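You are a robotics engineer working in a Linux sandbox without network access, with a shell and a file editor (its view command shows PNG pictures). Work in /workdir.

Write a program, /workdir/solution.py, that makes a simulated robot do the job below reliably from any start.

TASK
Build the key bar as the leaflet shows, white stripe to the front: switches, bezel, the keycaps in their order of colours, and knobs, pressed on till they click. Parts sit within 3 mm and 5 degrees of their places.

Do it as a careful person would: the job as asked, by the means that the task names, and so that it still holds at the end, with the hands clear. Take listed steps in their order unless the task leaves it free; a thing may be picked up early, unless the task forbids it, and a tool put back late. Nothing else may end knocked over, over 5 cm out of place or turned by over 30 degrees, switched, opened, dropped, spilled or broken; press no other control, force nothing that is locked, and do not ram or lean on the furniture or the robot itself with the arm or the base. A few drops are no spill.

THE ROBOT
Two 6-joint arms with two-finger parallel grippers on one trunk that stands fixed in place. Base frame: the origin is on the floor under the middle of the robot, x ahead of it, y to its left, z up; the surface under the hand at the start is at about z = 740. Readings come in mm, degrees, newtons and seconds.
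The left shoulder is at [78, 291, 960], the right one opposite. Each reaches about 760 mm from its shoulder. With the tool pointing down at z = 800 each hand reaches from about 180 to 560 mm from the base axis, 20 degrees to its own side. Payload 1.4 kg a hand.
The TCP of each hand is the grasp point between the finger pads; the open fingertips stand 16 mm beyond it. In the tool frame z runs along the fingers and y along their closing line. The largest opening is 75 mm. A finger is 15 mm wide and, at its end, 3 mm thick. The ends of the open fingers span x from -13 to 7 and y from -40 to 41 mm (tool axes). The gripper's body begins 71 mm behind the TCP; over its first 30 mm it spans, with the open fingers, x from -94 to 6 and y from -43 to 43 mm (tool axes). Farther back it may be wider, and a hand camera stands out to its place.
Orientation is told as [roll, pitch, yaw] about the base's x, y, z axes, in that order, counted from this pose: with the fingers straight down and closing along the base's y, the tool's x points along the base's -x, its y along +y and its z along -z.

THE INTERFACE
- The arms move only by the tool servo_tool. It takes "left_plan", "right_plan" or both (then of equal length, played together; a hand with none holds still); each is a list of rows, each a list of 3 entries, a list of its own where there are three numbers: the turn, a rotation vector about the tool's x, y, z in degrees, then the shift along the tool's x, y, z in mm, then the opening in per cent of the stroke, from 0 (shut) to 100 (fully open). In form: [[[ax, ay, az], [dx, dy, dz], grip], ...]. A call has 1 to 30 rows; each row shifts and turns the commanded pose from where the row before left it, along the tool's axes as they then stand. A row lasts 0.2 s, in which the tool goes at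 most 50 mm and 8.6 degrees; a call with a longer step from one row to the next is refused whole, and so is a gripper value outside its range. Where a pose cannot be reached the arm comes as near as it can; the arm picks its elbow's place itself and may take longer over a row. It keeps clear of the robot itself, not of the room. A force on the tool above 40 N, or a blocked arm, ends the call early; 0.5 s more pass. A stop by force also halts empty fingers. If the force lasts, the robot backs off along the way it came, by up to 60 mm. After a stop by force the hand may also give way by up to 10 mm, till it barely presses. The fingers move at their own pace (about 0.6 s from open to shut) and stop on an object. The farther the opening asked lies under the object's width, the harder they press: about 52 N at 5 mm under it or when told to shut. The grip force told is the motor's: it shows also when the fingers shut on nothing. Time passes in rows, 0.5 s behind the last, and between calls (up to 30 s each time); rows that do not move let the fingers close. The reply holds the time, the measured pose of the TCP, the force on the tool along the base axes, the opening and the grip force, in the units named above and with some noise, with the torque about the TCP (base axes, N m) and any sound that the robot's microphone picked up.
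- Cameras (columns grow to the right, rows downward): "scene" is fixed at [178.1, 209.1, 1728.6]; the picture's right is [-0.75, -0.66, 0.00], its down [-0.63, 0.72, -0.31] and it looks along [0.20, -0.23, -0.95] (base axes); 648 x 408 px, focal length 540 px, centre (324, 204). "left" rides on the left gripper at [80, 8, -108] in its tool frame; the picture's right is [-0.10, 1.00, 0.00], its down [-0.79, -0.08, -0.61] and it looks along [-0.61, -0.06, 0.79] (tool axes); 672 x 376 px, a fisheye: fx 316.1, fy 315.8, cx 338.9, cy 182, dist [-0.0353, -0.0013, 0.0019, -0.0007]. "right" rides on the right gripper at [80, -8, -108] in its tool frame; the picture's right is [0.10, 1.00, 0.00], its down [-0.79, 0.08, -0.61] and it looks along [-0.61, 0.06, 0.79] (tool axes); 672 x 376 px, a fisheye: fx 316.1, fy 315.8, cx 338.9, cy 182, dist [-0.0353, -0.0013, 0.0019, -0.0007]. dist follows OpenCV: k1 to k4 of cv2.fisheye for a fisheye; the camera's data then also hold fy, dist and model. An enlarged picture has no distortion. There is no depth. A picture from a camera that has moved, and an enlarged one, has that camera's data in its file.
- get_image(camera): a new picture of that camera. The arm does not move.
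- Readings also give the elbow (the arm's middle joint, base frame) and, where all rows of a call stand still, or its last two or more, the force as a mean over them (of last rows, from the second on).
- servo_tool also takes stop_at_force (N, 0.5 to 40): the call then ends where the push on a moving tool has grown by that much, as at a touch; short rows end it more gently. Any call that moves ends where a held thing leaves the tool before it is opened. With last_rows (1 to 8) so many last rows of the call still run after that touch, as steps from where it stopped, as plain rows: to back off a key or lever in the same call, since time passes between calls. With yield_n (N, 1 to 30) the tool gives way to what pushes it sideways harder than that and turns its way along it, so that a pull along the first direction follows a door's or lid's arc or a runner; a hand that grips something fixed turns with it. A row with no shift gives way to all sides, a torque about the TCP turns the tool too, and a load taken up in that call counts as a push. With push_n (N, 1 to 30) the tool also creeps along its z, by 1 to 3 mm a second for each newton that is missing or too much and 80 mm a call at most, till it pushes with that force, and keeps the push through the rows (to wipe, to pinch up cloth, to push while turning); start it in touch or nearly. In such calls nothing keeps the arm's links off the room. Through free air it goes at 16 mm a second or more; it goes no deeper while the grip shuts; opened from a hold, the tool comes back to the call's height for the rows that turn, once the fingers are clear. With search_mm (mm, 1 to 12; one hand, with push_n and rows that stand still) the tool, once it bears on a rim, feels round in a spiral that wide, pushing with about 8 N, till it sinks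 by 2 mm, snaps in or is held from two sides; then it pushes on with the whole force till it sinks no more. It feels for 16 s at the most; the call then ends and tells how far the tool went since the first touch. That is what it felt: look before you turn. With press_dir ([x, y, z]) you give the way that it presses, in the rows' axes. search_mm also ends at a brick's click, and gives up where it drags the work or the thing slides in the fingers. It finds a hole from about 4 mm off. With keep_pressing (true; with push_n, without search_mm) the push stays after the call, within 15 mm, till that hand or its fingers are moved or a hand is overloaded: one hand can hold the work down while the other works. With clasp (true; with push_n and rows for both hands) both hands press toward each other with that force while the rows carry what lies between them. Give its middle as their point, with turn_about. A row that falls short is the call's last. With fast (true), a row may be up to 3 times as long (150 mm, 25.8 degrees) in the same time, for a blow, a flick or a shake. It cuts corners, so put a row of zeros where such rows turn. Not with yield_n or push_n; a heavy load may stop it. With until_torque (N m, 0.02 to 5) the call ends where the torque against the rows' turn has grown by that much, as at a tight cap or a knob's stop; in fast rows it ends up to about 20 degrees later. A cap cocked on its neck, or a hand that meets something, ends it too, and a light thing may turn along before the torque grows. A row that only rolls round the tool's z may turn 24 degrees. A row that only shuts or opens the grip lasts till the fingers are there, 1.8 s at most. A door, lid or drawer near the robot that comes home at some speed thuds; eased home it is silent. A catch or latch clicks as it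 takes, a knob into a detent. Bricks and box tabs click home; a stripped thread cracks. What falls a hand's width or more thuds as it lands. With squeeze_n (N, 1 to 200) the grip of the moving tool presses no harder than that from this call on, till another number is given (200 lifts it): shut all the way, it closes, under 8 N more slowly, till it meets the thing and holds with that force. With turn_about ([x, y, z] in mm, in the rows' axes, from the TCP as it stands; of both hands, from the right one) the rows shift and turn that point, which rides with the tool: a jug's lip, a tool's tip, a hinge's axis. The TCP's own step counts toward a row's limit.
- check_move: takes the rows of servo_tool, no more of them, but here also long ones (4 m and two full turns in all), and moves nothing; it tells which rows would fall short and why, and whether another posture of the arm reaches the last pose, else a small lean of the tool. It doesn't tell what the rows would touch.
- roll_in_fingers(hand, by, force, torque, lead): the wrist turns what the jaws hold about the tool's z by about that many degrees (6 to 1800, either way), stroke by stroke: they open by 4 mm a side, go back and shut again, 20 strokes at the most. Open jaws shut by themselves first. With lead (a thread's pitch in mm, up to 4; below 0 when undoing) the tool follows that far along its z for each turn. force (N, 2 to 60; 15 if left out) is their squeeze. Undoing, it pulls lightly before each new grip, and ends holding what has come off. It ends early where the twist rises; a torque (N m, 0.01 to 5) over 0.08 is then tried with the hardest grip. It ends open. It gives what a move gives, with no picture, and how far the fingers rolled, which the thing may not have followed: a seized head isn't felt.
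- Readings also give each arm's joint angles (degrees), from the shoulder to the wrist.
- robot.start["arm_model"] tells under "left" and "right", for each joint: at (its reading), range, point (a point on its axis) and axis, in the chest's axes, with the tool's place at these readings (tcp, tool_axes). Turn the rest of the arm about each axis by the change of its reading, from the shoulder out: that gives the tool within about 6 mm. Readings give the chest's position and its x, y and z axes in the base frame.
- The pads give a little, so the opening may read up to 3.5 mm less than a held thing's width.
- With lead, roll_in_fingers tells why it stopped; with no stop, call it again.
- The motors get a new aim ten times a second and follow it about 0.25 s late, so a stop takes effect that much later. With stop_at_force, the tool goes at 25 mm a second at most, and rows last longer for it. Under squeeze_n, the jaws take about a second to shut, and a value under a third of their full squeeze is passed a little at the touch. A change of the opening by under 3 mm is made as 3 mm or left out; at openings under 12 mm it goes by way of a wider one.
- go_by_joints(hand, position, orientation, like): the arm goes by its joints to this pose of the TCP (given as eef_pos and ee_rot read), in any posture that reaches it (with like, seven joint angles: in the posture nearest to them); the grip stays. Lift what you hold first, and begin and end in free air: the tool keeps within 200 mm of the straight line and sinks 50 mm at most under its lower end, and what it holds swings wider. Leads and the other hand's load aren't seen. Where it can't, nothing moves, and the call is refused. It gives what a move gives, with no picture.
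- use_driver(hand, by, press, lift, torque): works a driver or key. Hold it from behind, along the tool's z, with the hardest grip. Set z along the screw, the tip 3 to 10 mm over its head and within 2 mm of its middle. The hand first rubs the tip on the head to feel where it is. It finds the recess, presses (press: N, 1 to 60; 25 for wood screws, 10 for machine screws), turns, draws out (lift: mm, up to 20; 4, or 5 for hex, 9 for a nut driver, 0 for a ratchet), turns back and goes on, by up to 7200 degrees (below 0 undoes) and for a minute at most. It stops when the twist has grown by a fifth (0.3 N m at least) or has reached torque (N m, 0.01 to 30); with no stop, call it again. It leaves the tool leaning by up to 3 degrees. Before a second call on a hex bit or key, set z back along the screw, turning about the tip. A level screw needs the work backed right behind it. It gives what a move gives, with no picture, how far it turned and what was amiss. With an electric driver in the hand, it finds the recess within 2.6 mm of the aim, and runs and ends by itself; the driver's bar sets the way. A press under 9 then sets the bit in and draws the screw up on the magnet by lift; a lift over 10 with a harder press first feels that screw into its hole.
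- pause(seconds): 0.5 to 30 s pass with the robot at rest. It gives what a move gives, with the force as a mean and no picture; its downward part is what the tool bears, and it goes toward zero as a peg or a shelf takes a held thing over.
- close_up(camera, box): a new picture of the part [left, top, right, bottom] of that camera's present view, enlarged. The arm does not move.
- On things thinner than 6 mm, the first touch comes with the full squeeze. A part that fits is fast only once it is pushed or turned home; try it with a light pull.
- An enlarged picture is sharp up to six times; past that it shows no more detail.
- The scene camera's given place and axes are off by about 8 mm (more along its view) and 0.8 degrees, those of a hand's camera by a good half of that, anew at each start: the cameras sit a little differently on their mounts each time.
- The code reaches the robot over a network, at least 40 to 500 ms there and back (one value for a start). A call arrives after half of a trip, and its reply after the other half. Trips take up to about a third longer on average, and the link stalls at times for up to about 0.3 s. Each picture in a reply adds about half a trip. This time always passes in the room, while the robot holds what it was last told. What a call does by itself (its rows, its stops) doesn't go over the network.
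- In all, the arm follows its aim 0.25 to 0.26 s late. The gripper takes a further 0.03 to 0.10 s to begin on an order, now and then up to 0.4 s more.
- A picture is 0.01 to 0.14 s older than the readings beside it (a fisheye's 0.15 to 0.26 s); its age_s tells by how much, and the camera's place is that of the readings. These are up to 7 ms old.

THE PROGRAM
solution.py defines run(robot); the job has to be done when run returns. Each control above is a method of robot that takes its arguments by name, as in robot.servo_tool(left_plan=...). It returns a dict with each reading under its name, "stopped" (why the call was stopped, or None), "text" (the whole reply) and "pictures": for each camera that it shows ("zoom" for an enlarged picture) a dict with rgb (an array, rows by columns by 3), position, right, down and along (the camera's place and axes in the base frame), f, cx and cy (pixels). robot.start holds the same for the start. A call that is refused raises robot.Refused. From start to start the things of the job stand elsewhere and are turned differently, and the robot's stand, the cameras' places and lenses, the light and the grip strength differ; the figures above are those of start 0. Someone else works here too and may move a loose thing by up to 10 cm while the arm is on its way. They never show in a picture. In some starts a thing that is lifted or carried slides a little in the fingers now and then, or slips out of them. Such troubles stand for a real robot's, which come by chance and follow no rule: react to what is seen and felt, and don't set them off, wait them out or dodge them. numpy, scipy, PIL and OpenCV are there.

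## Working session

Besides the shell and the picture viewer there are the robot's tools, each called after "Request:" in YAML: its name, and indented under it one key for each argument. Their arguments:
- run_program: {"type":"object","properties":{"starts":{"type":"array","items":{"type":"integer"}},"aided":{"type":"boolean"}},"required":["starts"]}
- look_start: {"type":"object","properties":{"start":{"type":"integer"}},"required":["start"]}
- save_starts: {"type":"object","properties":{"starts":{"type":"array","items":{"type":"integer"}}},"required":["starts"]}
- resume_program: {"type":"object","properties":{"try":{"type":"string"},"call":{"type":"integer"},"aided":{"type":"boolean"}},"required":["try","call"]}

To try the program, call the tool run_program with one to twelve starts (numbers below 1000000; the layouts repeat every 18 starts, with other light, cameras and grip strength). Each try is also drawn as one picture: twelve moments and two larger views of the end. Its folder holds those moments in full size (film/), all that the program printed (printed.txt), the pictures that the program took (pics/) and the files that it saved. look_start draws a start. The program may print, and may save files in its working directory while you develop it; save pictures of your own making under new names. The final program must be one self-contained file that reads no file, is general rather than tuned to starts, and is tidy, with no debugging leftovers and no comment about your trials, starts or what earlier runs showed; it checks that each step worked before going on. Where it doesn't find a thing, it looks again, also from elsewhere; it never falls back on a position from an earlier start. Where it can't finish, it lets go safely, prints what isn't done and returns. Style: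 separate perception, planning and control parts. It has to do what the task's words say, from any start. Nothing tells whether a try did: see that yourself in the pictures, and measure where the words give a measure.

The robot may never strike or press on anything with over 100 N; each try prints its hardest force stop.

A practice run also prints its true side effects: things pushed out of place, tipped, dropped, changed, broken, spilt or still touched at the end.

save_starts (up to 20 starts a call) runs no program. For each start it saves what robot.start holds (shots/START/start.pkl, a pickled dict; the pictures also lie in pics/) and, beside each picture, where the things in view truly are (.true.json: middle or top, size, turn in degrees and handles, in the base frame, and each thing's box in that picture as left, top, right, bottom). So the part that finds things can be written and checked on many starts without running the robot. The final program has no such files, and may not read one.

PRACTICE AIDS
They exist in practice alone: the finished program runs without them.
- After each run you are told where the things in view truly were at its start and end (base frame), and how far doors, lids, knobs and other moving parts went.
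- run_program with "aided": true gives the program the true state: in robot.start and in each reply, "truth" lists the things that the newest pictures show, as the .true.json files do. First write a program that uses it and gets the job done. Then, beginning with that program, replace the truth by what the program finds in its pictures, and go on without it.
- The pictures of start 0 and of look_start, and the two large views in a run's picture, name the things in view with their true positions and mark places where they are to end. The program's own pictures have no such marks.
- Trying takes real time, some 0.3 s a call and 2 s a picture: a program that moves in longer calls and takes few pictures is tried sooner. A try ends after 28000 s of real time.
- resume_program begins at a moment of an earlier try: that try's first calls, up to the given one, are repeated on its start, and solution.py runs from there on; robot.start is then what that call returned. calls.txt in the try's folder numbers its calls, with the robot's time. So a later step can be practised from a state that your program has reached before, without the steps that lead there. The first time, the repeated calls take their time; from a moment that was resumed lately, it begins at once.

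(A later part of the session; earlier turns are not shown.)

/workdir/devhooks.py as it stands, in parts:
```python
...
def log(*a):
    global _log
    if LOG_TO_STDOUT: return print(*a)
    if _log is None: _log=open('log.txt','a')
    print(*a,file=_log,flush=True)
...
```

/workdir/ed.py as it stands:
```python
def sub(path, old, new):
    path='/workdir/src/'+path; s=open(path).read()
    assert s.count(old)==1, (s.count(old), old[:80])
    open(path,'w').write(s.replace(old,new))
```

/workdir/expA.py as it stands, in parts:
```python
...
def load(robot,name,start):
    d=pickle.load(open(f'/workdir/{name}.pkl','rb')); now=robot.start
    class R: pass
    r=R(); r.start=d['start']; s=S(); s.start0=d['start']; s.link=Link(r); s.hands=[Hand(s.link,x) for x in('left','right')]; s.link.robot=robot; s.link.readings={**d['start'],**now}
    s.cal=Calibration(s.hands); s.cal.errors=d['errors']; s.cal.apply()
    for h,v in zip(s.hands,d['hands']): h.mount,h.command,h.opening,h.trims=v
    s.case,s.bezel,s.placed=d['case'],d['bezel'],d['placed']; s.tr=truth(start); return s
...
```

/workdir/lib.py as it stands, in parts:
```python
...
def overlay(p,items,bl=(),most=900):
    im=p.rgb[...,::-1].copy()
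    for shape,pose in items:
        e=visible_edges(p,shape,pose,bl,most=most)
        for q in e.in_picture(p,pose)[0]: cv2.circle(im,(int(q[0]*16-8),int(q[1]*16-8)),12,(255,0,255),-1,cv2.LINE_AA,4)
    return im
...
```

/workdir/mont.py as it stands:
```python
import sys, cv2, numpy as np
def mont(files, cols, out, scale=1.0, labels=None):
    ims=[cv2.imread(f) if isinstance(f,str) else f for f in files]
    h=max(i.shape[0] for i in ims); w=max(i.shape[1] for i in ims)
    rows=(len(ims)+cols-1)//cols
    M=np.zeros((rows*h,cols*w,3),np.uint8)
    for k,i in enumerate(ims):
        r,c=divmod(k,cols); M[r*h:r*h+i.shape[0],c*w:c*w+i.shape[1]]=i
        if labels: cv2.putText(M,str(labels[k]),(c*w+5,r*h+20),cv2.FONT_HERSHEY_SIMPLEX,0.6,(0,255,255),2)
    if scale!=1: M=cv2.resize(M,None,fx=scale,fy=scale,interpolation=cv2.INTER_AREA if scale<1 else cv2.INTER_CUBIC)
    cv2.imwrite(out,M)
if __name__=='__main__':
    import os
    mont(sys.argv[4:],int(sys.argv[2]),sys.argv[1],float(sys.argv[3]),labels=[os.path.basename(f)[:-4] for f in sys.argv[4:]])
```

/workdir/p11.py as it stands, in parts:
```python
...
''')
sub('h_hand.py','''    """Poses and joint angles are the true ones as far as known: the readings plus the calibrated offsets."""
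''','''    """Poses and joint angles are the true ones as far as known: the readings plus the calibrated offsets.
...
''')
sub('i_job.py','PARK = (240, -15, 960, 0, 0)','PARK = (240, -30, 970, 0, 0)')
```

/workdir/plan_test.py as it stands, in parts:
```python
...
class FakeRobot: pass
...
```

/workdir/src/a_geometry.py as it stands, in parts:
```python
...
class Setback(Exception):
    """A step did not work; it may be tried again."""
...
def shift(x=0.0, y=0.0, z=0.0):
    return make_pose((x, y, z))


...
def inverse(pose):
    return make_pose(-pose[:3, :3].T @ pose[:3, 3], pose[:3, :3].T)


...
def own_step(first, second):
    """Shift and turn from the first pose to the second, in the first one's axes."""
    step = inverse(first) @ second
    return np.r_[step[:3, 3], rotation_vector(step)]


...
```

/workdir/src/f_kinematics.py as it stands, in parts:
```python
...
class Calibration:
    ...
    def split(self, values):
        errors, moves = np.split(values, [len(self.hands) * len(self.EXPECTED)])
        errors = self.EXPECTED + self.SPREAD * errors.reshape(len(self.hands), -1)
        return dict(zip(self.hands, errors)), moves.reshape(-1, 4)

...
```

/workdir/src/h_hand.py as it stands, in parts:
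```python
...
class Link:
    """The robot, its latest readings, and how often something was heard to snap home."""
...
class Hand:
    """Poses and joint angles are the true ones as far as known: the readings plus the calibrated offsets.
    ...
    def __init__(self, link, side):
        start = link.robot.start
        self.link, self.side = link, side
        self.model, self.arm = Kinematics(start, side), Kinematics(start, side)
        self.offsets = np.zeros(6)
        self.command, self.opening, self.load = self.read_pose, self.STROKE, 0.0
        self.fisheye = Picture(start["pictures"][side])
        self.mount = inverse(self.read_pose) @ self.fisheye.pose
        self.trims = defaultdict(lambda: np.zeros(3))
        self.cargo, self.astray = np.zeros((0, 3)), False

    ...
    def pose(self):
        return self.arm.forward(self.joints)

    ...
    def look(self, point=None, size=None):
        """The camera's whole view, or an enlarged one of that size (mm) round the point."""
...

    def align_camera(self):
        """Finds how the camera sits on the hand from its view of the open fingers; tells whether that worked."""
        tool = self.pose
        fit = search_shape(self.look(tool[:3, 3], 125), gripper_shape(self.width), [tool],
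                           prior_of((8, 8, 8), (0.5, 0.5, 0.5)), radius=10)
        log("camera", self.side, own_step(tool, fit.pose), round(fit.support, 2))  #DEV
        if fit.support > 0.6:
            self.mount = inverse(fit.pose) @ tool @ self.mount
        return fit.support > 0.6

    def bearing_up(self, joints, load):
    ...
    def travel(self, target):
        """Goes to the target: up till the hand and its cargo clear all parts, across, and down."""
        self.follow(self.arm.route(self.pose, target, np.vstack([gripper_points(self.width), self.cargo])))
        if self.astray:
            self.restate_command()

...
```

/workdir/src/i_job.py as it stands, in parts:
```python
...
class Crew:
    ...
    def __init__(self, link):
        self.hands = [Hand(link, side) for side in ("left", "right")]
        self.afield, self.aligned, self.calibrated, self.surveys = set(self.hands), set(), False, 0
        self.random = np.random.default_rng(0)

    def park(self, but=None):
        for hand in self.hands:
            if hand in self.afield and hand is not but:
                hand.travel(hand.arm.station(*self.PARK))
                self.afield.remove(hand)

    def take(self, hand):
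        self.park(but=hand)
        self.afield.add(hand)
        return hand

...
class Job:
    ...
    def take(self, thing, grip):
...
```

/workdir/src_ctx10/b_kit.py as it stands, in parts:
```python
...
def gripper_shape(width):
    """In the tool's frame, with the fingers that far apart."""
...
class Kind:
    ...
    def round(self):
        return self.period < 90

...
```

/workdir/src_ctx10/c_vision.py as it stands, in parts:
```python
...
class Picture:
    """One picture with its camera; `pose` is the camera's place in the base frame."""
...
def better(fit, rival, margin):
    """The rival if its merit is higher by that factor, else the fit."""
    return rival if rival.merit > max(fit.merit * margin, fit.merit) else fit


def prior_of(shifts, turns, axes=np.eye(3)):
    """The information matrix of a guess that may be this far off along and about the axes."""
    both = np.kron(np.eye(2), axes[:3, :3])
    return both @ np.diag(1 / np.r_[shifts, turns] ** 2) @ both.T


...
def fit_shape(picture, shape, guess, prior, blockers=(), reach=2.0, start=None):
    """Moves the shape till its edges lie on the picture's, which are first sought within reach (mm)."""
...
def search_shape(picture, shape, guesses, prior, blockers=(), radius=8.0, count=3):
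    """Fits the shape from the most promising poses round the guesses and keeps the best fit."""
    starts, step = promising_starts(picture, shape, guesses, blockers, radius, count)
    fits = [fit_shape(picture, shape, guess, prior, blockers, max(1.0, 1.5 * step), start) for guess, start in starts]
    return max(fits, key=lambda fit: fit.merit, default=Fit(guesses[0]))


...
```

```bash
cd /workdir && cat > t53.py <<'E'
exec(open('/workdir/plan_test.py').read().split("if __name__")[0])
r=FakeRobot(); r.start=pickle.load(open('/workdir/shots/0/start.pkl','rb'))
H={s:Hand(Link(r),s) for s in ('left','right')}
seen=set(); out=[]
for d in sorted(glob.glob('runs/0[2-4]*_start*'))[::-1]:
    n=int(d.split('start')[1])
    if n in seen or not os.path.exists(d+'/log.txt') or not open(d+'/log.txt').readline().startswith('camera left'): continue
    seen.add(n)
    for k,s in ((1,'left'),(2,'right')):
        f=f'{d}/pics/00{k}_zoom.png'
        if not os.path.exists(f): continue
        j=json.load(open(f[:-4]+'.json')); j['rgb']=cv2.imread(f)[...,::-1].copy(); p=Picture(j)
        tool=p.pose@inverse(H[s].mount); g=gripper_shape(75.1); pr=prior_of((8,8,8),(.5,.5,.5))
        a=search_shape(p,g,[tool],pr,radius=10); t0=time.time()
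        b=search_shape(p,g,[tool@shift(z=z) for z in range(-16,17,8)],pr,radius=16,count=8)
        c=better(fit_shape(p,g,b.pose,prior_of((8,8,8),(.3,.3,.3)),(),3),b,1.0)
        print(n,s,own_step(tool,a.pose)[:3].round(1),round(a.support,2),round(a.length),'|',own_step(tool,b.pose).round(1),round(b.support,2),round(b.length),'|',own_step(b.pose,c.pose)[:3].round(1),round(c.support,2),round(time.time()-t0,1))
        if b.support<0.7: out.append(overlay(p,[(g,b.pose)],most=200))
from mont import mont
mont(out[:8],4,'view/a.png',0.5)
E
python3 t53.py | sed 's/  */ /g'
```

```text
50 left [-2.5 -0.3 2.8] 0.77 165 | [-2.5 -0.3 2.8 0.2 -0.2 -0.3] 0.77 165 | [-0. -0. -0.] 0.78 0.2
50 right [-3.5 -3.8 -2.3] 0.64 138 | [-3.5 -3.8 -2.3 -0.1 -0.2 -0.4] 0.65 140 | [0. 0. 0.] 0.65 0.2
49 left [ 1.2 3.9 -4.9] 0.77 163 | [ 1.2 3.9 -4.9 0.3 -0.2 -0.4] 0.77 163 | [-0. -0. -0.] 0.77 0.2
49 right [-0.7 -3.3 -3.9] 0.6 131 | [-0.7 -3.3 -3.9 0.2 0.1 0.1] 0.61 131 | [0. 0. 0.] 0.61 0.2
48 left [-4.2 -7.2 5. ] 0.72 152 | [-4.2 -7.2 5.1 0.1 0. 0.4] 0.72 152 | [0. 0. 0.] 0.72 0.2
48 right [ 5. -3.6 -1.1] 0.38 82 | [ 12.2 0. -14.2 0.3 0.2 0.3] 0.77 161 | [ 0. 0. -0.] 0.77 0.2
46 left [-10.7 4.1 5.9] 0.8 169 | [-10.7 4.1 5.9 -0.1 -0.1 -0.1] 0.8 169 | [0. 0. 0.] 0.8 0.2
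46 right [-1.6 5.2 -6.5] 0.66 142 | [-1.6 5.2 -6.5 0.3 0.3 -0.4] 0.66 142 | [-0. -0. 0.] 0.66 0.2
43 left [ 0.1 0.2 -2.5] 0.79 170 | [ 0.1 0.2 -2.5 0.2 0.3 -0.1] 0.79 170 | [0. 0. 0.] 0.79 0.2
43 right [-4.4 2.2 -3.9] 0.66 142 | [-4.4 2.2 -4. -0.4 -0.2 -0.1] 0.67 145 | [-0. -0. 0.] 0.68 0.2
42 left [-5.9 -2.3 0.9] 0.77 165 | [-5.9 -2.3 0.9 -0. -0.6 -0.1] 0.78 166 | [0. 0. 0.] 0.78 0.2
42 right [-5.2 -1.2 6.3] 0.79 166 | [-5.2 -1.2 6.3 0.1 -0.1 -0.1] 0.79 167 | [0. 0. 0.] 0.79 0.2
41 left [-7.5 -1.9 2. ] 0.76 162 | [-7.5 -1.9 2. -0.2 -0.3 0.2] 0.76 162 | [0. 0. 0.] 0.76 0.2
41 right [-8.8 -6.4 2. ] 0.8 170 | [-8.8 -6.4 2. -0. -0.1 0.2] 0.8 170 | [0. 0. 0.] 0.8 0.2
38 left [-2.4 -1.1 -1.8] 0.5 107 | [-0.3 -1.9 -7.2 0.5 -0.5 -0. ] 0.79 171 | [-0. 0. -0.] 0.79 0.2
35 left [-7.5 -2.2 3.6] 0.77 165 | [-7.5 -2.2 3.6 -0.2 -0.1 0.1] 0.78 165 | [0. 0. 0.] 0.78 0.2
35 right [-0.3 3.3 -3.3] 0.78 168 | [-0.3 3.3 -3.3 0.1 -0.1 -0.3] 0.78 168 | [0. 0. 0.] 0.78 0.2
31 left [-2.7 1.7 4.6] 0.78 166 | [-2.7 1.7 4.6 0.3 0.1 -0.1] 0.78 166 | [0. 0. 0.] 0.78 0.2
31 right [ 3.2 -0.3 -4.3] 0.64 138 | [ 3.2 -0.3 -4.3 -0. -0.4 -0.1] 0.65 139 | [0. 0. 0.] 0.65 0.2
34 left [-4.5 -1.8 0.7] 0.78 167 | [-4.5 -1.8 0.7 -0.1 0.4 0.2] 0.78 167 | [0. 0. 0.] 0.78 0.2
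34 right [ 3.1 -1.9 -5.2] 0.75 161 | [ 3.1 -1.9 -5.2 -0.5 0.4 -0. ] 0.74 161 | [ 0. -0. 0.] 0.75 0.2
33 left [-1.9 -0.8 -4.1] 0.76 165 | [-1.9 -0.8 -4.1 0.1 0.1 0. ] 0.77 166 | [0. 0. 0.] 0.77 0.2
33 right [-5.4 1.3 -3.8] 0.8 172 | [-5.4 1.3 -3.8 0. -0.1 -0. ] 0.8 172 | [0. 0. 0.] 0.8 0.2
32 left [-1.1 -0.9 4.4] 0.77 163 | [-1.1 -0.9 4.4 0.6 -0.1 0.1] 0.77 163 | [0. 0. 0.] 0.77 0.2
32 right [ 1.6 -1. -5.7] 0.77 166 | [ 1.6 -1. -5.7 0.4 -0.1 -0.2] 0.77 167 | [0. 0. 0.] 0.77 0.2
29 left [ 7.5 4.8 -2.6] 0.77 163 | [ 7.5 4.8 -2.6 0. 0.3 -0.1] 0.77 163 | [0. 0. 0.] 0.77 0.2
29 right [-4.8 1.5 -0.9] 0.77 166 | [-4.8 1.5 -0.9 0.3 -0.2 0. ] 0.77 166 | [0. 0. 0.] 0.77 0.2
26 left [-3.4 -5.4 -2.1] 0.73 158 | [-3.4 -5.4 -2.1 -0.2 -0.2 -0. ] 0.74 158 | [0. 0. 0.] 0.74 0.2
26 right [ 2.2 -3.7 -0. ] 0.78 166 | [ 2.2 -3.7 -0.1 -0. -0.3 -0.1] 0.78 166 | [-0. -0. -0.] 0.78 0.2
25 left [-7.8 -0.4 3. ] 0.79 170 | [-7.8 -0.4 3. 0.2 -0.1 -0.2] 0.8 170 | [0. 0. 0.] 0.8 0.2
25 right [-1.4 1. -0.6] 0.53 114 | [-1.4 1. -0.6 0.3 -0.2 -0.3] 0.53 114 | [ 0.1 -0.1 -0.2] 0.54 0.2
19 left [ 1. -0.1 -2. ] 0.76 164 | [ 1. -0.1 -2. 0. 0. -0.3] 0.76 164 | [ 0. -0. -0.] 0.76 0.2
19 right [-3.6 -1.5 6.9] 0.78 164 | [-3.6 -1.5 6.9 -0.1 -0.1 0.1] 0.78 164 | [0. 0. 0.] 0.78 0.2
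30 left [ 1. -1.4 -1.3] 0.78 168 | [ 1. -1.4 -1.4 -0. 0.2 -0.1] 0.78 169 | [0. 0. 0.] 0.78 0.2
30 right [-4.1 8.4 -3.8] 0.78 167 | [-4.1 8.4 -3.8 0.1 -0.1 -0.2] 0.78 167 | [0. 0. 0.] 0.78 0.2
27 left [-2.9 -4. -0.9] 0.76 164 | [-2.9 -4. -0.9 -0.3 0.2 0.5] 0.76 164 | [0. 0. 0.] 0.76 0.2
27 right [-3.2 0.9 1.7] 0.79 169 | [-3.2 0.9 1.7 -0. -0. -0.2] 0.79 169 | [0. 0. 0.] 0.79 0.2
23 left [ 4.4 5.3 -2.6] 0.76 157 | [ 4.4 5.3 -2.6 -0.1 -0.2 -0.1] 0.76 159 | [0. 0. 0.] 0.76 0.2
23 right [-3.2 0.9 3.2] 0.77 164 | [-3.2 0.9 3.2 0.1 -0.2 0.1] 0.77 164 | [0. 0. 0.] 0.77 0.2
22 left [-1.7 -2.5 -6. ] 0.78 170 | [-1.7 -2.5 -6. -0. -0.1 0.4] 0.79 171 | [0. 0. 0.] 0.79 0.2
22 right [-4.3 -2.3 1.6] 0.5 107 | [-4.3 -2.3 1.6 0.2 -0.4 -0.4] 0.51 108 | [0. 0. 0.] 0.51 0.2
21 left [0.5 0.1 0.2] 0.77 166 | [ 0.5 0.1 0.2 -0.1 -0. -0.2] 0.77 165 | [ 0. -0. -0.] 0.77 0.2
21 right [ 2.3 -0.7 -0.5] 0.62 134 | [ 2.3 -0.7 -0.5 0. 0.2 -0.1] 0.63 135 | [0. 0. 0.] 0.63 0.2
20 left [ 5.1 -2.6 -5. ] 0.8 172 | [ 5.1 -2.6 -5. 0.1 0. -0.2] 0.8 173 | [0. 0. 0.] 0.8 0.2
20 right [-7.8 -0.5 -3.1] 0.78 168 | [-7.8 -0.5 -3.1 -0. -0.3 0. ] 0.78 168 | [0. 0. 0.] 0.78 0.2
18 left [-1.4 -0.3 1. ] 0.78 166 | [-1.4 -0.3 1. 0.2 0.1 0.1] 0.78 166 | [0. 0. 0.] 0.78 0.2
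18 right [ 6.1 2.7 -1.8] 0.67 143 | [ 6.1 2.7 -1.8 0.5 -0.2 -0.3] 0.67 144 | [0. 0. 0.] 0.67 0.2
12 left [-4. -0.9 -2.1] 0.75 161 | [-4. -0.9 -2.1 0.1 -0.5 0.1] 0.75 162 | [0. 0. 0.] 0.75 0.2
12 right [-6.8 0.7 -1.7] 0.77 164 | [-6.8 0.7 -1.7 0.1 -0.1 -0.1] 0.77 164 | [-0. -0. -0.] 0.77 0.2
9 left [-6.4 1.3 -1.1] 0.79 169 | [-6.4 1.3 -1.1 -0.3 -0.4 -0.1] 0.79 169 | [0. 0. 0.] 0.79 0.2
9 right [ 7.7 1.1 -11.1] 0.78 168 | [ 7.7 1.1 -11.1 -0.1 -0. -0.2] 0.78 168 | [-0. -0. 0.] 0.78 0.2
7 left [ 0.8 -3. -3.7] 0.78 169 | [ 0.8 -3. -3.7 0.2 -0.1 -0.2] 0.78 169 | [0. 0. 0.] 0.78 0.2
7 right [-4.3 -3.3 0.7] 0.68 145 | [-4.3 -3.3 0.7 0.4 -0.5 -0.4] 0.68 146 | [0. 0. 0.] 0.68 0.2
36 left [ 4. 1.5 -1.4] 0.79 168 | [ 4. 1.5 -1.5 -0.1 -0.7 -0.4] 0.79 169 | [0. 0. 0.] 0.79 0.2
36 right [ 2.2 1.2 -3.9] 0.78 167 | [ 2.2 1.2 -3.9 -0.5 -0.2 0.2] 0.78 168 | [0. 0. 0.] 0.78 0.2
15 left [ 2. -1.1 5. ] 0.74 157 | [ 2. -1.1 5. -0.3 0. 0.2] 0.74 157 | [0. 0. 0.] 0.74 0.2
15 right [-9. -1.2 -2.1] 0.79 170 | [-9. -1.2 -2.1 0.3 -0.3 -0.2] 0.79 170 | [0. 0. 0.] 0.79 0.2
13 left [ 3.1 6.3 -3.2] 0.77 159 | [ 3.1 6.3 -3.2 0.1 -0. -0.1] 0.77 160 | [ 0. -0. -0.] 0.77 0.2
13 right [-2.7 -2.3 -3.2] 0.78 168 | [-2.7 -2.3 -3.2 -0.1 -0. 0.2] 0.78 168 | [0. 0. 0.] 0.78 0.2
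28 left [-1.8 -2.3 2.5] 0.75 161 | [-1.8 -2.3 2.4 -0.1 -0.1 0. ] 0.76 161 | [0. 0. 0.] 0.76 0.2
28 right [2.2 1.4 0.3] 0.69 147 | [ 2.2 1.4 0.3 0.2 -0.2 0.3] 0.7 149 | [0. 0. 0.] 0.7 0.2
24 left [-4.8 -2.8 2.4] 0.75 160 | [-4.8 -2.8 2.4 -0.5 0.3 0.3] 0.75 160 | [0. 0. 0.] 0.75 0.2
24 right [-5.6 -1.2 -1.7] 0.77 166 | [-5.6 -1.2 -1.7 0.3 -0.4 -0.1] 0.77 166 | [0. 0. 0.] 0.77 0.2
17 left [ 0.3 -0.1 -1.4] 0.74 159 | [ 0.3 -0.1 -1.4 0.1 -0.2 -0. ] 0.74 160 | [0. 0. 0.] 0.74 0.2
17 right [-1.6 -1.7 -0.4] 0.8 170 | [-1.6 -1.7 -0.4 0. -0.1 0. ] 0.8 171 | [0. 0. 0.] 0.8 0.2
16 left [-1.3 1.4 1.6] 0.77 164 | [-1.3 1.4 1.6 -0.2 0.3 0.2] 0.77 165 | [0. 0. 0.] 0.77 0.2
16 right [ 4.1 -2.1 -8.7] 0.45 98 | [ 5. -1.7 -12.7 0.3 0. 0.1] 0.78 167 | [0. 0. 0.] 0.78 0.2
14 left [-2.7 1.3 -6.1] 0.75 162 | [-2.7 1.3 -6.1 0.5 -0.2 -0.2] 0.75 163 | [0. 0. 0.] 0.75 0.2
14 right [ 1.2 -0.8 -1.9] 0.77 165 | [ 1.2 -0.8 -1.9 0. 0.3 -0.2] 0.77 165 | [0. 0. 0.] 0.77 0.2
8 left [-3.5 -0.1 1.5] 0.79 168 | [-3.5 -0.1 1.5 0.5 0. -0.2] 0.79 168 | [0. 0. 0.] 0.79 0.2
8 right [-3.5 1.1 -3.3] 0.77 165 | [-3.5 1.1 -3.3 0.5 -0.9 -0.1] 0.77 165 | [-0. 0. -0.] 0.77 0.2
6 left [-0.7 -0.8 0. ] 0.76 163 | [-0.7 -0.8 0. 0.2 0.6 -0.1] 0.76 163 | [0. 0. 0.] 0.76 0.2
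6 right [-2.3 -1.1 -4.8] 0.78 169 | [-2.3 -1.1 -4.8 -0.3 -0.2 0.2] 0.78 169 | [0. 0. 0.] 0.78 0.2
3 left [ 0. -7.3 1.1] 0.79 168 | [ 0. -7.3 1.1 0.3 0. -0.2] 0.79 168 | [0. 0. 0.] 0.79 0.2
3 right [-1.2 -9.2 -1.2] 0.6 126 | [-1.2 -9.2 -1.2 -0. 0.1 0.2] 0.61 127 | [ 0. 0. -0.] 0.61 0.2
2 left [ 0.7 -3.4 4.3] 0.74 156 | [ 0.7 -3.4 4.3 0.5 -0.5 -0.1] 0.74 156 | [-0. 0. -0.] 0.74 0.2
2 right [ 0.9 -6.7 -11.8] 0.76 158 | [ 0.9 -6.7 -11.8 -0.1 -0.5 0.1] 0.77 159 | [-0. 0. -0.] 0.77 0.2
11 left [-1.8 0.3 -3.6] 0.77 166 | [-1.8 0.3 -3.6 0.1 0.2 -0.2] 0.77 167 | [0. 0. 0.] 0.77 0.2
11 right [-1.7 -2.4 -7.8] 0.77 169 | [-1.7 -2.4 -7.8 0.2 0.3 0.3] 0.77 169 | [0. 0. 0.] 0.77 0.2
10 left [-1.8 -3.7 -5.4] 0.75 162 | [-1.8 -3.7 -5.3 -0.2 -0.1 0. ] 0.75 162 | [0. 0. 0.] 0.75 0.2
10 right [-4.3 1.5 -0.3] 0.66 141 | [-4.3 1.5 -0.3 0.1 -0. -0.1] 0.66 142 | [0. 0. 0.] 0.66 0.2
5 left [ 0.2 -1.8 2.5] 0.75 160 | [ 0.2 -1.8 2.5 0.1 0.2 0.2] 0.75 160 | [0. 0. 0.] 0.75 0.2
5 right [ 0.9 -0.7 -0.6] 0.76 164 | [ 0.9 -0.7 -0.6 -0. 0.2 0. ] 0.77 164 | [0. 0. 0.] 0.77 0.2
1 left [-1.9 1.1 -3.6] 0.77 167 | [-1.9 1.1 -3.6 -0.3 -0.1 0.3] 0.77 167 | [0. 0. 0.] 0.77 0.2
1 right [-3.6 3.6 3.3] 0.77 164 | [-3.6 3.6 3.3 0.2 0. -0.4] 0.77 164 | [-0. -0. 0.] 0.77 0.2
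```

View /workdir/view/a.png

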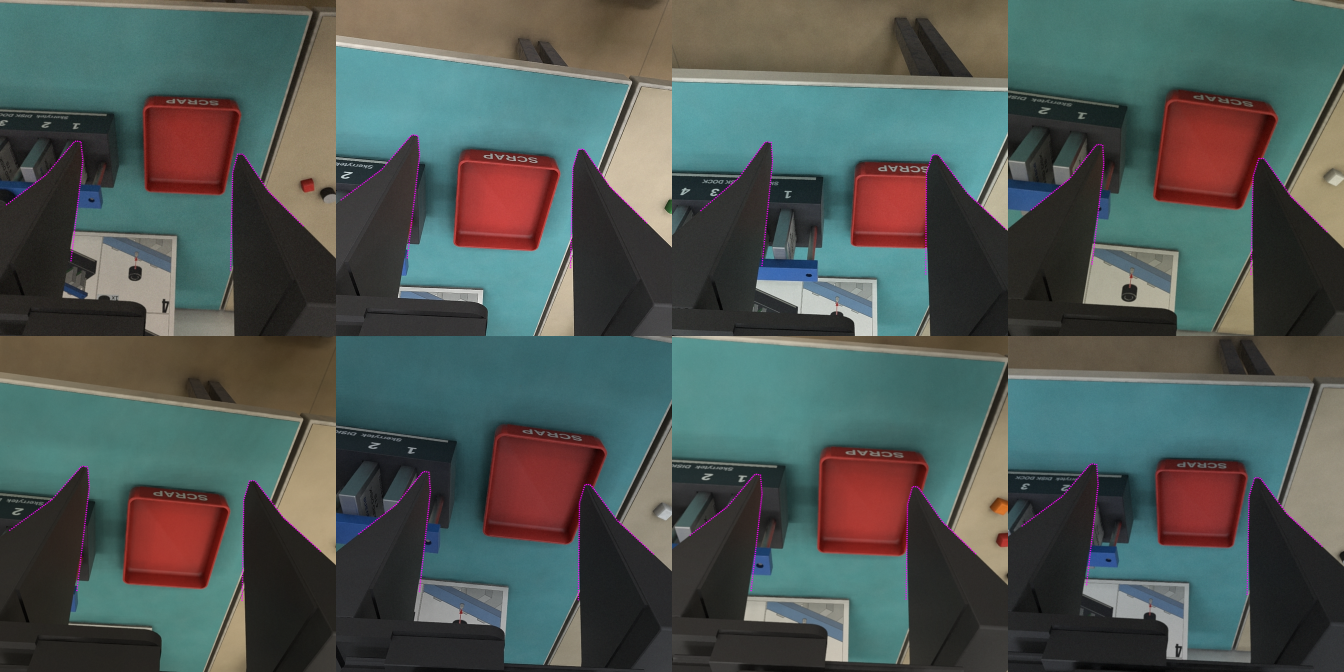

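```bash
cd /workdir && cat > p13.py <<'E'
from ed import sub
sub('h_hand.py','''    def align_camera(self):
        """Finds how the camera sits on the hand from its view of the open fingers; tells whether that worked."""
        tool = self.pose
        fit = search_shape(self.look(tool[:3, 3], 125), gripper_shape(self.width), [tool],
                           prior_of((8, 8, 8), (0.5, 0.5, 0.5)), radius=10)
        log("camera", self.side, own_step(tool, fit.pose), round(fit.support, 2))  #DEV
        if fit.support > 0.6:
            self.mount = inverse(fit.pose) @ tool @ self.mount
        return fit.support > 0.6
''','''    def align_camera(self, enough):
        """Finds how the camera sits on the hand from its view of the open fingers, if enough of them shows."""
        tool = self.pose
        guesses = [tool @ shift(z=depth) for depth in range(-18, 19, 6)]
        fit = search_shape(self.look(tool[:3, 3], 125), gripper_shape(self.width), guesses,
                           prior_of((8, 8, 8), (0.5, 0.5, 0.5)), radius=18, count=10)
        log("camera", self.side, own_step(tool, fit.pose), round(fit.support, 2))  #DEV
        if fit.support > enough:
            self.mount, self.aligned = inverse(fit.pose) @ tool @ self.mount, True
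''')
sub('h_hand.py','''        self.mount = inverse(self.read_pose) @ self.fisheye.pose
''','''        self.mount, self.aligned = inverse(self.read_pose) @ self.fisheye.pose, False
''')
sub('i_job.py','''        self.afield, self.aligned, self.calibrated, self.surveys = set(self.hands), set(), False, 0
''','''        self.afield, self.calibrated, self.surveys = set(self.hands), False, 0
''')
sub('i_job.py','''        for hand in self.hands:
            for station in [None] + self.ROUNDS[0]:
                if station and hand not in self.aligned:
                    self.take(hand).opening = hand.STROKE
                    hand.travel(hand.arm.station(*station))
                if hand not in self.aligned and hand.align_camera():
                    self.aligned.add(hand)
''','''        """Dark things behind the fingers hide their outline, so a camera may have to look from several stations."""
        for hand in self.hands:
            for station, enough in zip([None] + self.ROUNDS[0], (0.72, 0.72, 0.7, 0.65, 0.6, 0.55, 0.5)):
                if not hand.aligned:
                    if station:
                        self.take(hand).opening = hand.STROKE
                        hand.travel(hand.arm.station(*station))
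                    hand.align_camera(enough)
            if not hand.aligned:
                raise Setback(f"the {hand.side} camera does not see its fingers")
''')
E
python3 p13.py; ./lg.sh runs/047_start46 | awk '/SEAT 3/{f=1} /SEAT 6/{f=0} f' | grep -v 'bar \|aim\|farther\|rivals\|inspect' | cut -c1-130
```

```text
SEAT 3 switch 243.9
PLAN 1.2 last [410.22 201.99 760.07] yaw 90.3 tilt 0.3
TAKE switch [558.02 388.46 752.3 ] yaw -123.5 left x 0 tilt 10 joints [-10.78 65.13 53.73 55.23 97.77 45.18]
 located switch [1.13 -2.68 -0.53 -0.52 0.11 -0.58] 0.91 135
 located switch [-0.1 -2.36 -0.3 -0.18 -0.2 -0.35] 0.92 145
 pick miss [1.19 2.61 1.51 -0.22 -0.59 0.97]
 located switch [0.08 0.15 0.28 -0.05 -0.12 0.06] 0.92 146
 pick miss [-0.64 0.59 1.87 -0.3 -0.54 0.81]
 located switch [-0.05 -0.08 -0.28 -0.04 0.05 -0.14] 0.92 148
 pick miss [-0.6 0.44 -0.65 -0.33 -0.4 0.86]
SETBACK the fingers shut at 17.3 mm, not on the switch
work spot [410.16 211.52 760.1 ] yaw -89.7 tilt 0.3 30.0 stay 30.0
SEAT 3 switch 266.6
PLAN 1.3 last [410.22 201.99 760.07] yaw -179.7 tilt 0.3
TAKE switch [559.08 383.49 751.47] yaw -124.5 tilt 0.8 left x 0 tilt 10 joints [-7.97 65.35 53.56 54.82 83.84 -42.13]
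 located switch [-2.95 2.05 0.48 0.55 0.28 -0.64] 0.99 145
 located switch [-0.56 2.14 -0.21 -0.24 -0.12 0.22] 0.89 140
 pick miss [1.03 -2.38 0.11 0.39 -0.29 -0.39]
 located switch [-0.16 0.27 0.07 -0.15 -0.06 -0.04] 0.88 139
 pick miss [-0.28 -1.66 0.23 0.33 -0.37 -0.14]
 hoist short 4.7
 held [0.04 0.58 0.63 1.19 0.24 -0.4 ] 0.72 68 
 located case [0.05 -2.52 0.86 -0.16 0.01 -0.24] 0.86 725
 held [0.03 0.76 0.69 -1.45 0.32 -0.31] 0.79 75 
 held [0.04 1.56 0.21 0.47 0.25 -0.24] 0.83 66 SLID
 held [0.01 0.11 -0.06 0.36 0.02 0.15] 0.82 75 
 held [-0.01 -0.01 0.04 0.16 0.17 0.06] 1.0 59 
SEAT 4 switch 307.4
PLAN 1.3 last [410.04 181.24 759.91] yaw -179.8 tilt 0.1
TAKE switch [547.17 440.27 752.3 ] yaw -123.1 left x 0 tilt 10 joints [-14.5 65.33 53.23 55.72 83.34 -47.22]
 located switch [-2.44 -1.11 -0.38 -0.04 0.29 -1.65] 0.92 137
 located switch [0.15 -1.49 -0.04 -0.42 -0.24 -0.14] 0.86 138
 pick miss [-0.28 0.73 -2.98 -0.01 -0.53 0.13]
 located switch [-0.17 -0.11 -0.3 -0.05 -0.03 -0.1 ] 0.89 142
 pick miss [-0.79 0.58 0.64 0.05 -0.44 0.24]
 hoist short 5.7
 held [0.01 -0.23 -0.27 -1.21 0.41 -0.72] 0.73 59 
 located case [-0.09 -0.7 1.17 -0.07 0.08 -0.09] 0.87 789
 held [0.03 -0.26 -0.27 -1.38 0.28 -0.58] 0.79 63 
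 held [0.01 -0.05 -0.17 0.11 0.36 -0.53] 0.8 54 
 held [0.02 0.04 -0.23 -0.07 0.26 -0.49] 0.88 54 
SEAT 5 switch 340.3
PLAN 4.1 last [409.62 162.04 760.16] yaw -89.8 tilt 0.2
TAKE switch [579.19 419.39 752.3 ] yaw -33.0 left x 0 tilt 20 joints [-13.96 63.96 56.25 46.94 76.2 -45.35]
 located switch [-5.14 -5.5 -0.92 -0.49 0.14 -1.3 ] 0.92 145
 located switch [-0.33 -1.92 0.59 -0.44 -0.57 -0.17] 0.9 117
 pick miss [0.92 2.58 4.82 0.46 -0.46 0.29]
 located switch [-0.23 1.52 -0.65 -0.08 -0.04 0.12] 0.86 103
 pick miss [-1.11 -1.55 2.61 0.37 -0.27 0. ]
 located switch [0.04 1.06 0.2 0.04 -0.02 0.1 ] 0.86 102
 pick miss [-0.27 -1.22 1.88 0.44 -0.32 0.03]
 located switch [-0.34 -0.13 0.13 -0.02 0.09 -0.08] 0.85 100
 pick miss [-0.66 -1.24 -0.64 0.3 0.14 0.06]
SETBACK the fingers shut at 16.9 mm, not on the switch
work spot [409.43 209.66 760.28] yaw -89.8 tilt 0.2 24.0 stay 24.0
SEAT 5 switch 363.8
PLAN 3.4 last [409.62 162.04 760.16] yaw -179.8 tilt 0.2
TAKE switch [573.18 414.42 751.65] yaw -34.3 tilt 1.1 left x 0 tilt 10 joints [-13.21 73.16 37.89 62.62 97.41 41.93]
 located switch [-0.29 -3.75 -0.12 0.07 0.36 -0.35] 0.91 136
 located switch [-0.38 -1.42 -0.3 0.46 -0.56 -0.24] 0.89 140
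 pick miss [-3.12 1.65 -5.81 -0.1 0.31 0.49]
 located switch [0.02 -0.85 0.81 0.11 0.01 0.07] 0.9 144
 pick miss [-0.11 0.05 -4.52 -0.14 0.23 0.11]
 located switch [2.11 0.25 2.12 0.03 -0.21 0.12] 0.94 148
 pick miss [0.88 0.22 2.32 0. -0.46 0. ]
 located switch [-2.23 -0.33 -2.47 -0.15 0.41 0.02] 0.95 149
 pick miss [2.48 0.64 4.31 -0.05 -0.18 0.02]
 located switch [-0.39 0.25 -0.16 0.02 -0.06 -0.07] 0.92 147
 pick miss [-0.25 -0.26 -1.1 -0.11 0.09 0.03]
SETBACK the fingers shut at 17.3 mm, not on the switch
work spot [409.43 209.66 760.28] yaw -89.8 tilt 0.2 24.0 stay 24.0
SEAT 5 switch 394.1
PLAN 2.5 last [409.62 162.04 760.16] yaw -89.8 tilt 0.2
TAKE switch [572.02 408.56 751.53] yaw -34.8 tilt 0.6 left x 0 tilt 10 joints [-10.46 72.01 40.26 61.77 83.55 -44.89]
 located switch [-2.18 2.35 0.04 0.05 0.54 1.29] 0.99 146
 located switch [-1.01 2.76 0.09 -0.19 -0.12 0.23] 0.9 141
 pick miss [1.28 -3.6 0.54 -0.25 -0.26 -0.06]
 located switch [-0.02 0.06 -0. -0.2 -0.03 0.02] 0.92 145
 pick miss [0.5 0.04 3.7 -0.31 -0.34 0.33]
 located switch [0.17 -0.2 -0. -0.06 -0.01 -0.09] 0.91 145
 pick miss [0.61 1.09 0.58 -0.37 -0.42 0.62]
SETBACK the fingers shut at 17.1 mm, not on the switch
work spot [411.63 210.45 760. ] yaw -89.5 24.0 stay 24.0
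SEAT 5 switch 497.9
PLAN 4.1 last [412.05 162.83 760. ] yaw 90.5
TAKE switch [571.97 416.02 752.3 ] yaw -123.3 left x 0 tilt 20 joints [-10.97 61.49 61.18 44.16 104.8 43.83]
 located switch [-0.35 -6.43 -0.89 -0.51 -0.17 0.02] 0.91 142
 located switch [-0.57 0.75 0.3 0.32 -0.5 -0. ] 0.91 102
 pick miss [0.37 -0.82 -0.87 -0.34 -0.23 -0.58]
SETBACK the fingers shut at 17.1 mm, not on the switch
work spot [411.63 210.45 760. ] yaw -89.5 24.0 stay 24.0
SEAT 5 switch 527.4
PLAN 4.4 last [412.05 162.83 760. ] yaw 90.5
TAKE switch [571.05 410.33 751.71] yaw -123.2 tilt 0.7 left x 0 tilt 10 joints [-12.85 71.68 40.83 61.33 97.59 43.38]
 located switch [-1.96 2.22 -0.31 -0.6 0.47 0.94] 0.95 142
 located switch [-0.05 -1.5 0.29 0.16 -0.24 -0.28] 0.91 144
 pick miss [-0.07 2.21 0.98 0.04 -0.44 0.34]
 hoist short 4.3
 held [-0.35 0.03 0.23 0.08 -1.27 0.18] 0.72 68 
 located case [-2.02 -1.62 1.06 -0.05 -0.06 -0.41] 0.88 645
 held [-0.36 0.03 0.24 0.08 -1.03 0.17] 0.75 71 
 held [-0.42 0.04 0.14 0.12 -1.72 0.26] 0.76 61 
 held [-0.46 0.04 0.13 0.21 -1.65 0.23] 0.76 63 
 held [-0.52 0.03 0.08 0.15 -1.72 0.18] 0.85 65 
```

```bash
cd /workdir && ls && wc -l src/* && ls runs | tail -15
```

```text
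__pycache__
build.py
cmp.py
dev.py
devhooks.py
e1.py
e2.py
e3.py
e4.py
ed.py
expA.py
exp_pick.py
fit0.py
kin.py
lg.sh
lib.py
lib_ctx3.py
models0.py
mont.py
only_survey.py
p1.py
p11.py
p12.py
p13.py
p2.py
p3.py
pics
plan_test.py
runs
shots
solution.py
src
src_ctx10
src_ctx3
src_ctx5
src_ctx6
src_ctx8
src_ctx9
st.py
st0.pkl
st1.pkl
st2.pkl
st3.pkl
st4.pkl
st5.pkl
st6.pkl
start0
state.pkl
sysid.pkl
t1.py
t10.py
t11.py
t12.py
t13.py
t14.py
t15.py
t16.py
t17.py
t18.py
t19.py
t2.py
t20.py
t21.py
t22.py
t23.py
t24.py
t25.py
t26.py
t27.py
t28.py
t29.py
t3.py
t30.py
t31.py
t32.py
t33.py
t34.py
t35.py
t36.py
t37.py
t38.py
t39.py
t4.py
t40.py
t41.py
t42.py
t43.py
t44.py
t45.py
t46.py
t47.py
t48.py
t49.py
t5.py
t50.py
t51.py
t52.py
t53.py
t6.py
t7.py
t8.py
t9.py
view
x_bezel.py
x_bezel2.py
x_empty.py
x_reach.py
   144 src/a_geometry.py
   247 src/b_kit.py
   236 src/c_vision.py
   155 src/d_topview.py
   405 src/e_things.py
   181 src/f_kinematics.py
   325 src/g_planner.py
   226 src/h_hand.py
   520 src/i_job.py
  2439 total
044_start32
044_start33
044_start34
045_start0
046_start0
047_start31
047_start35
047_start38
047_start41
047_start42
047_start43
047_start46
047_start48
047_start49
047_start50
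```

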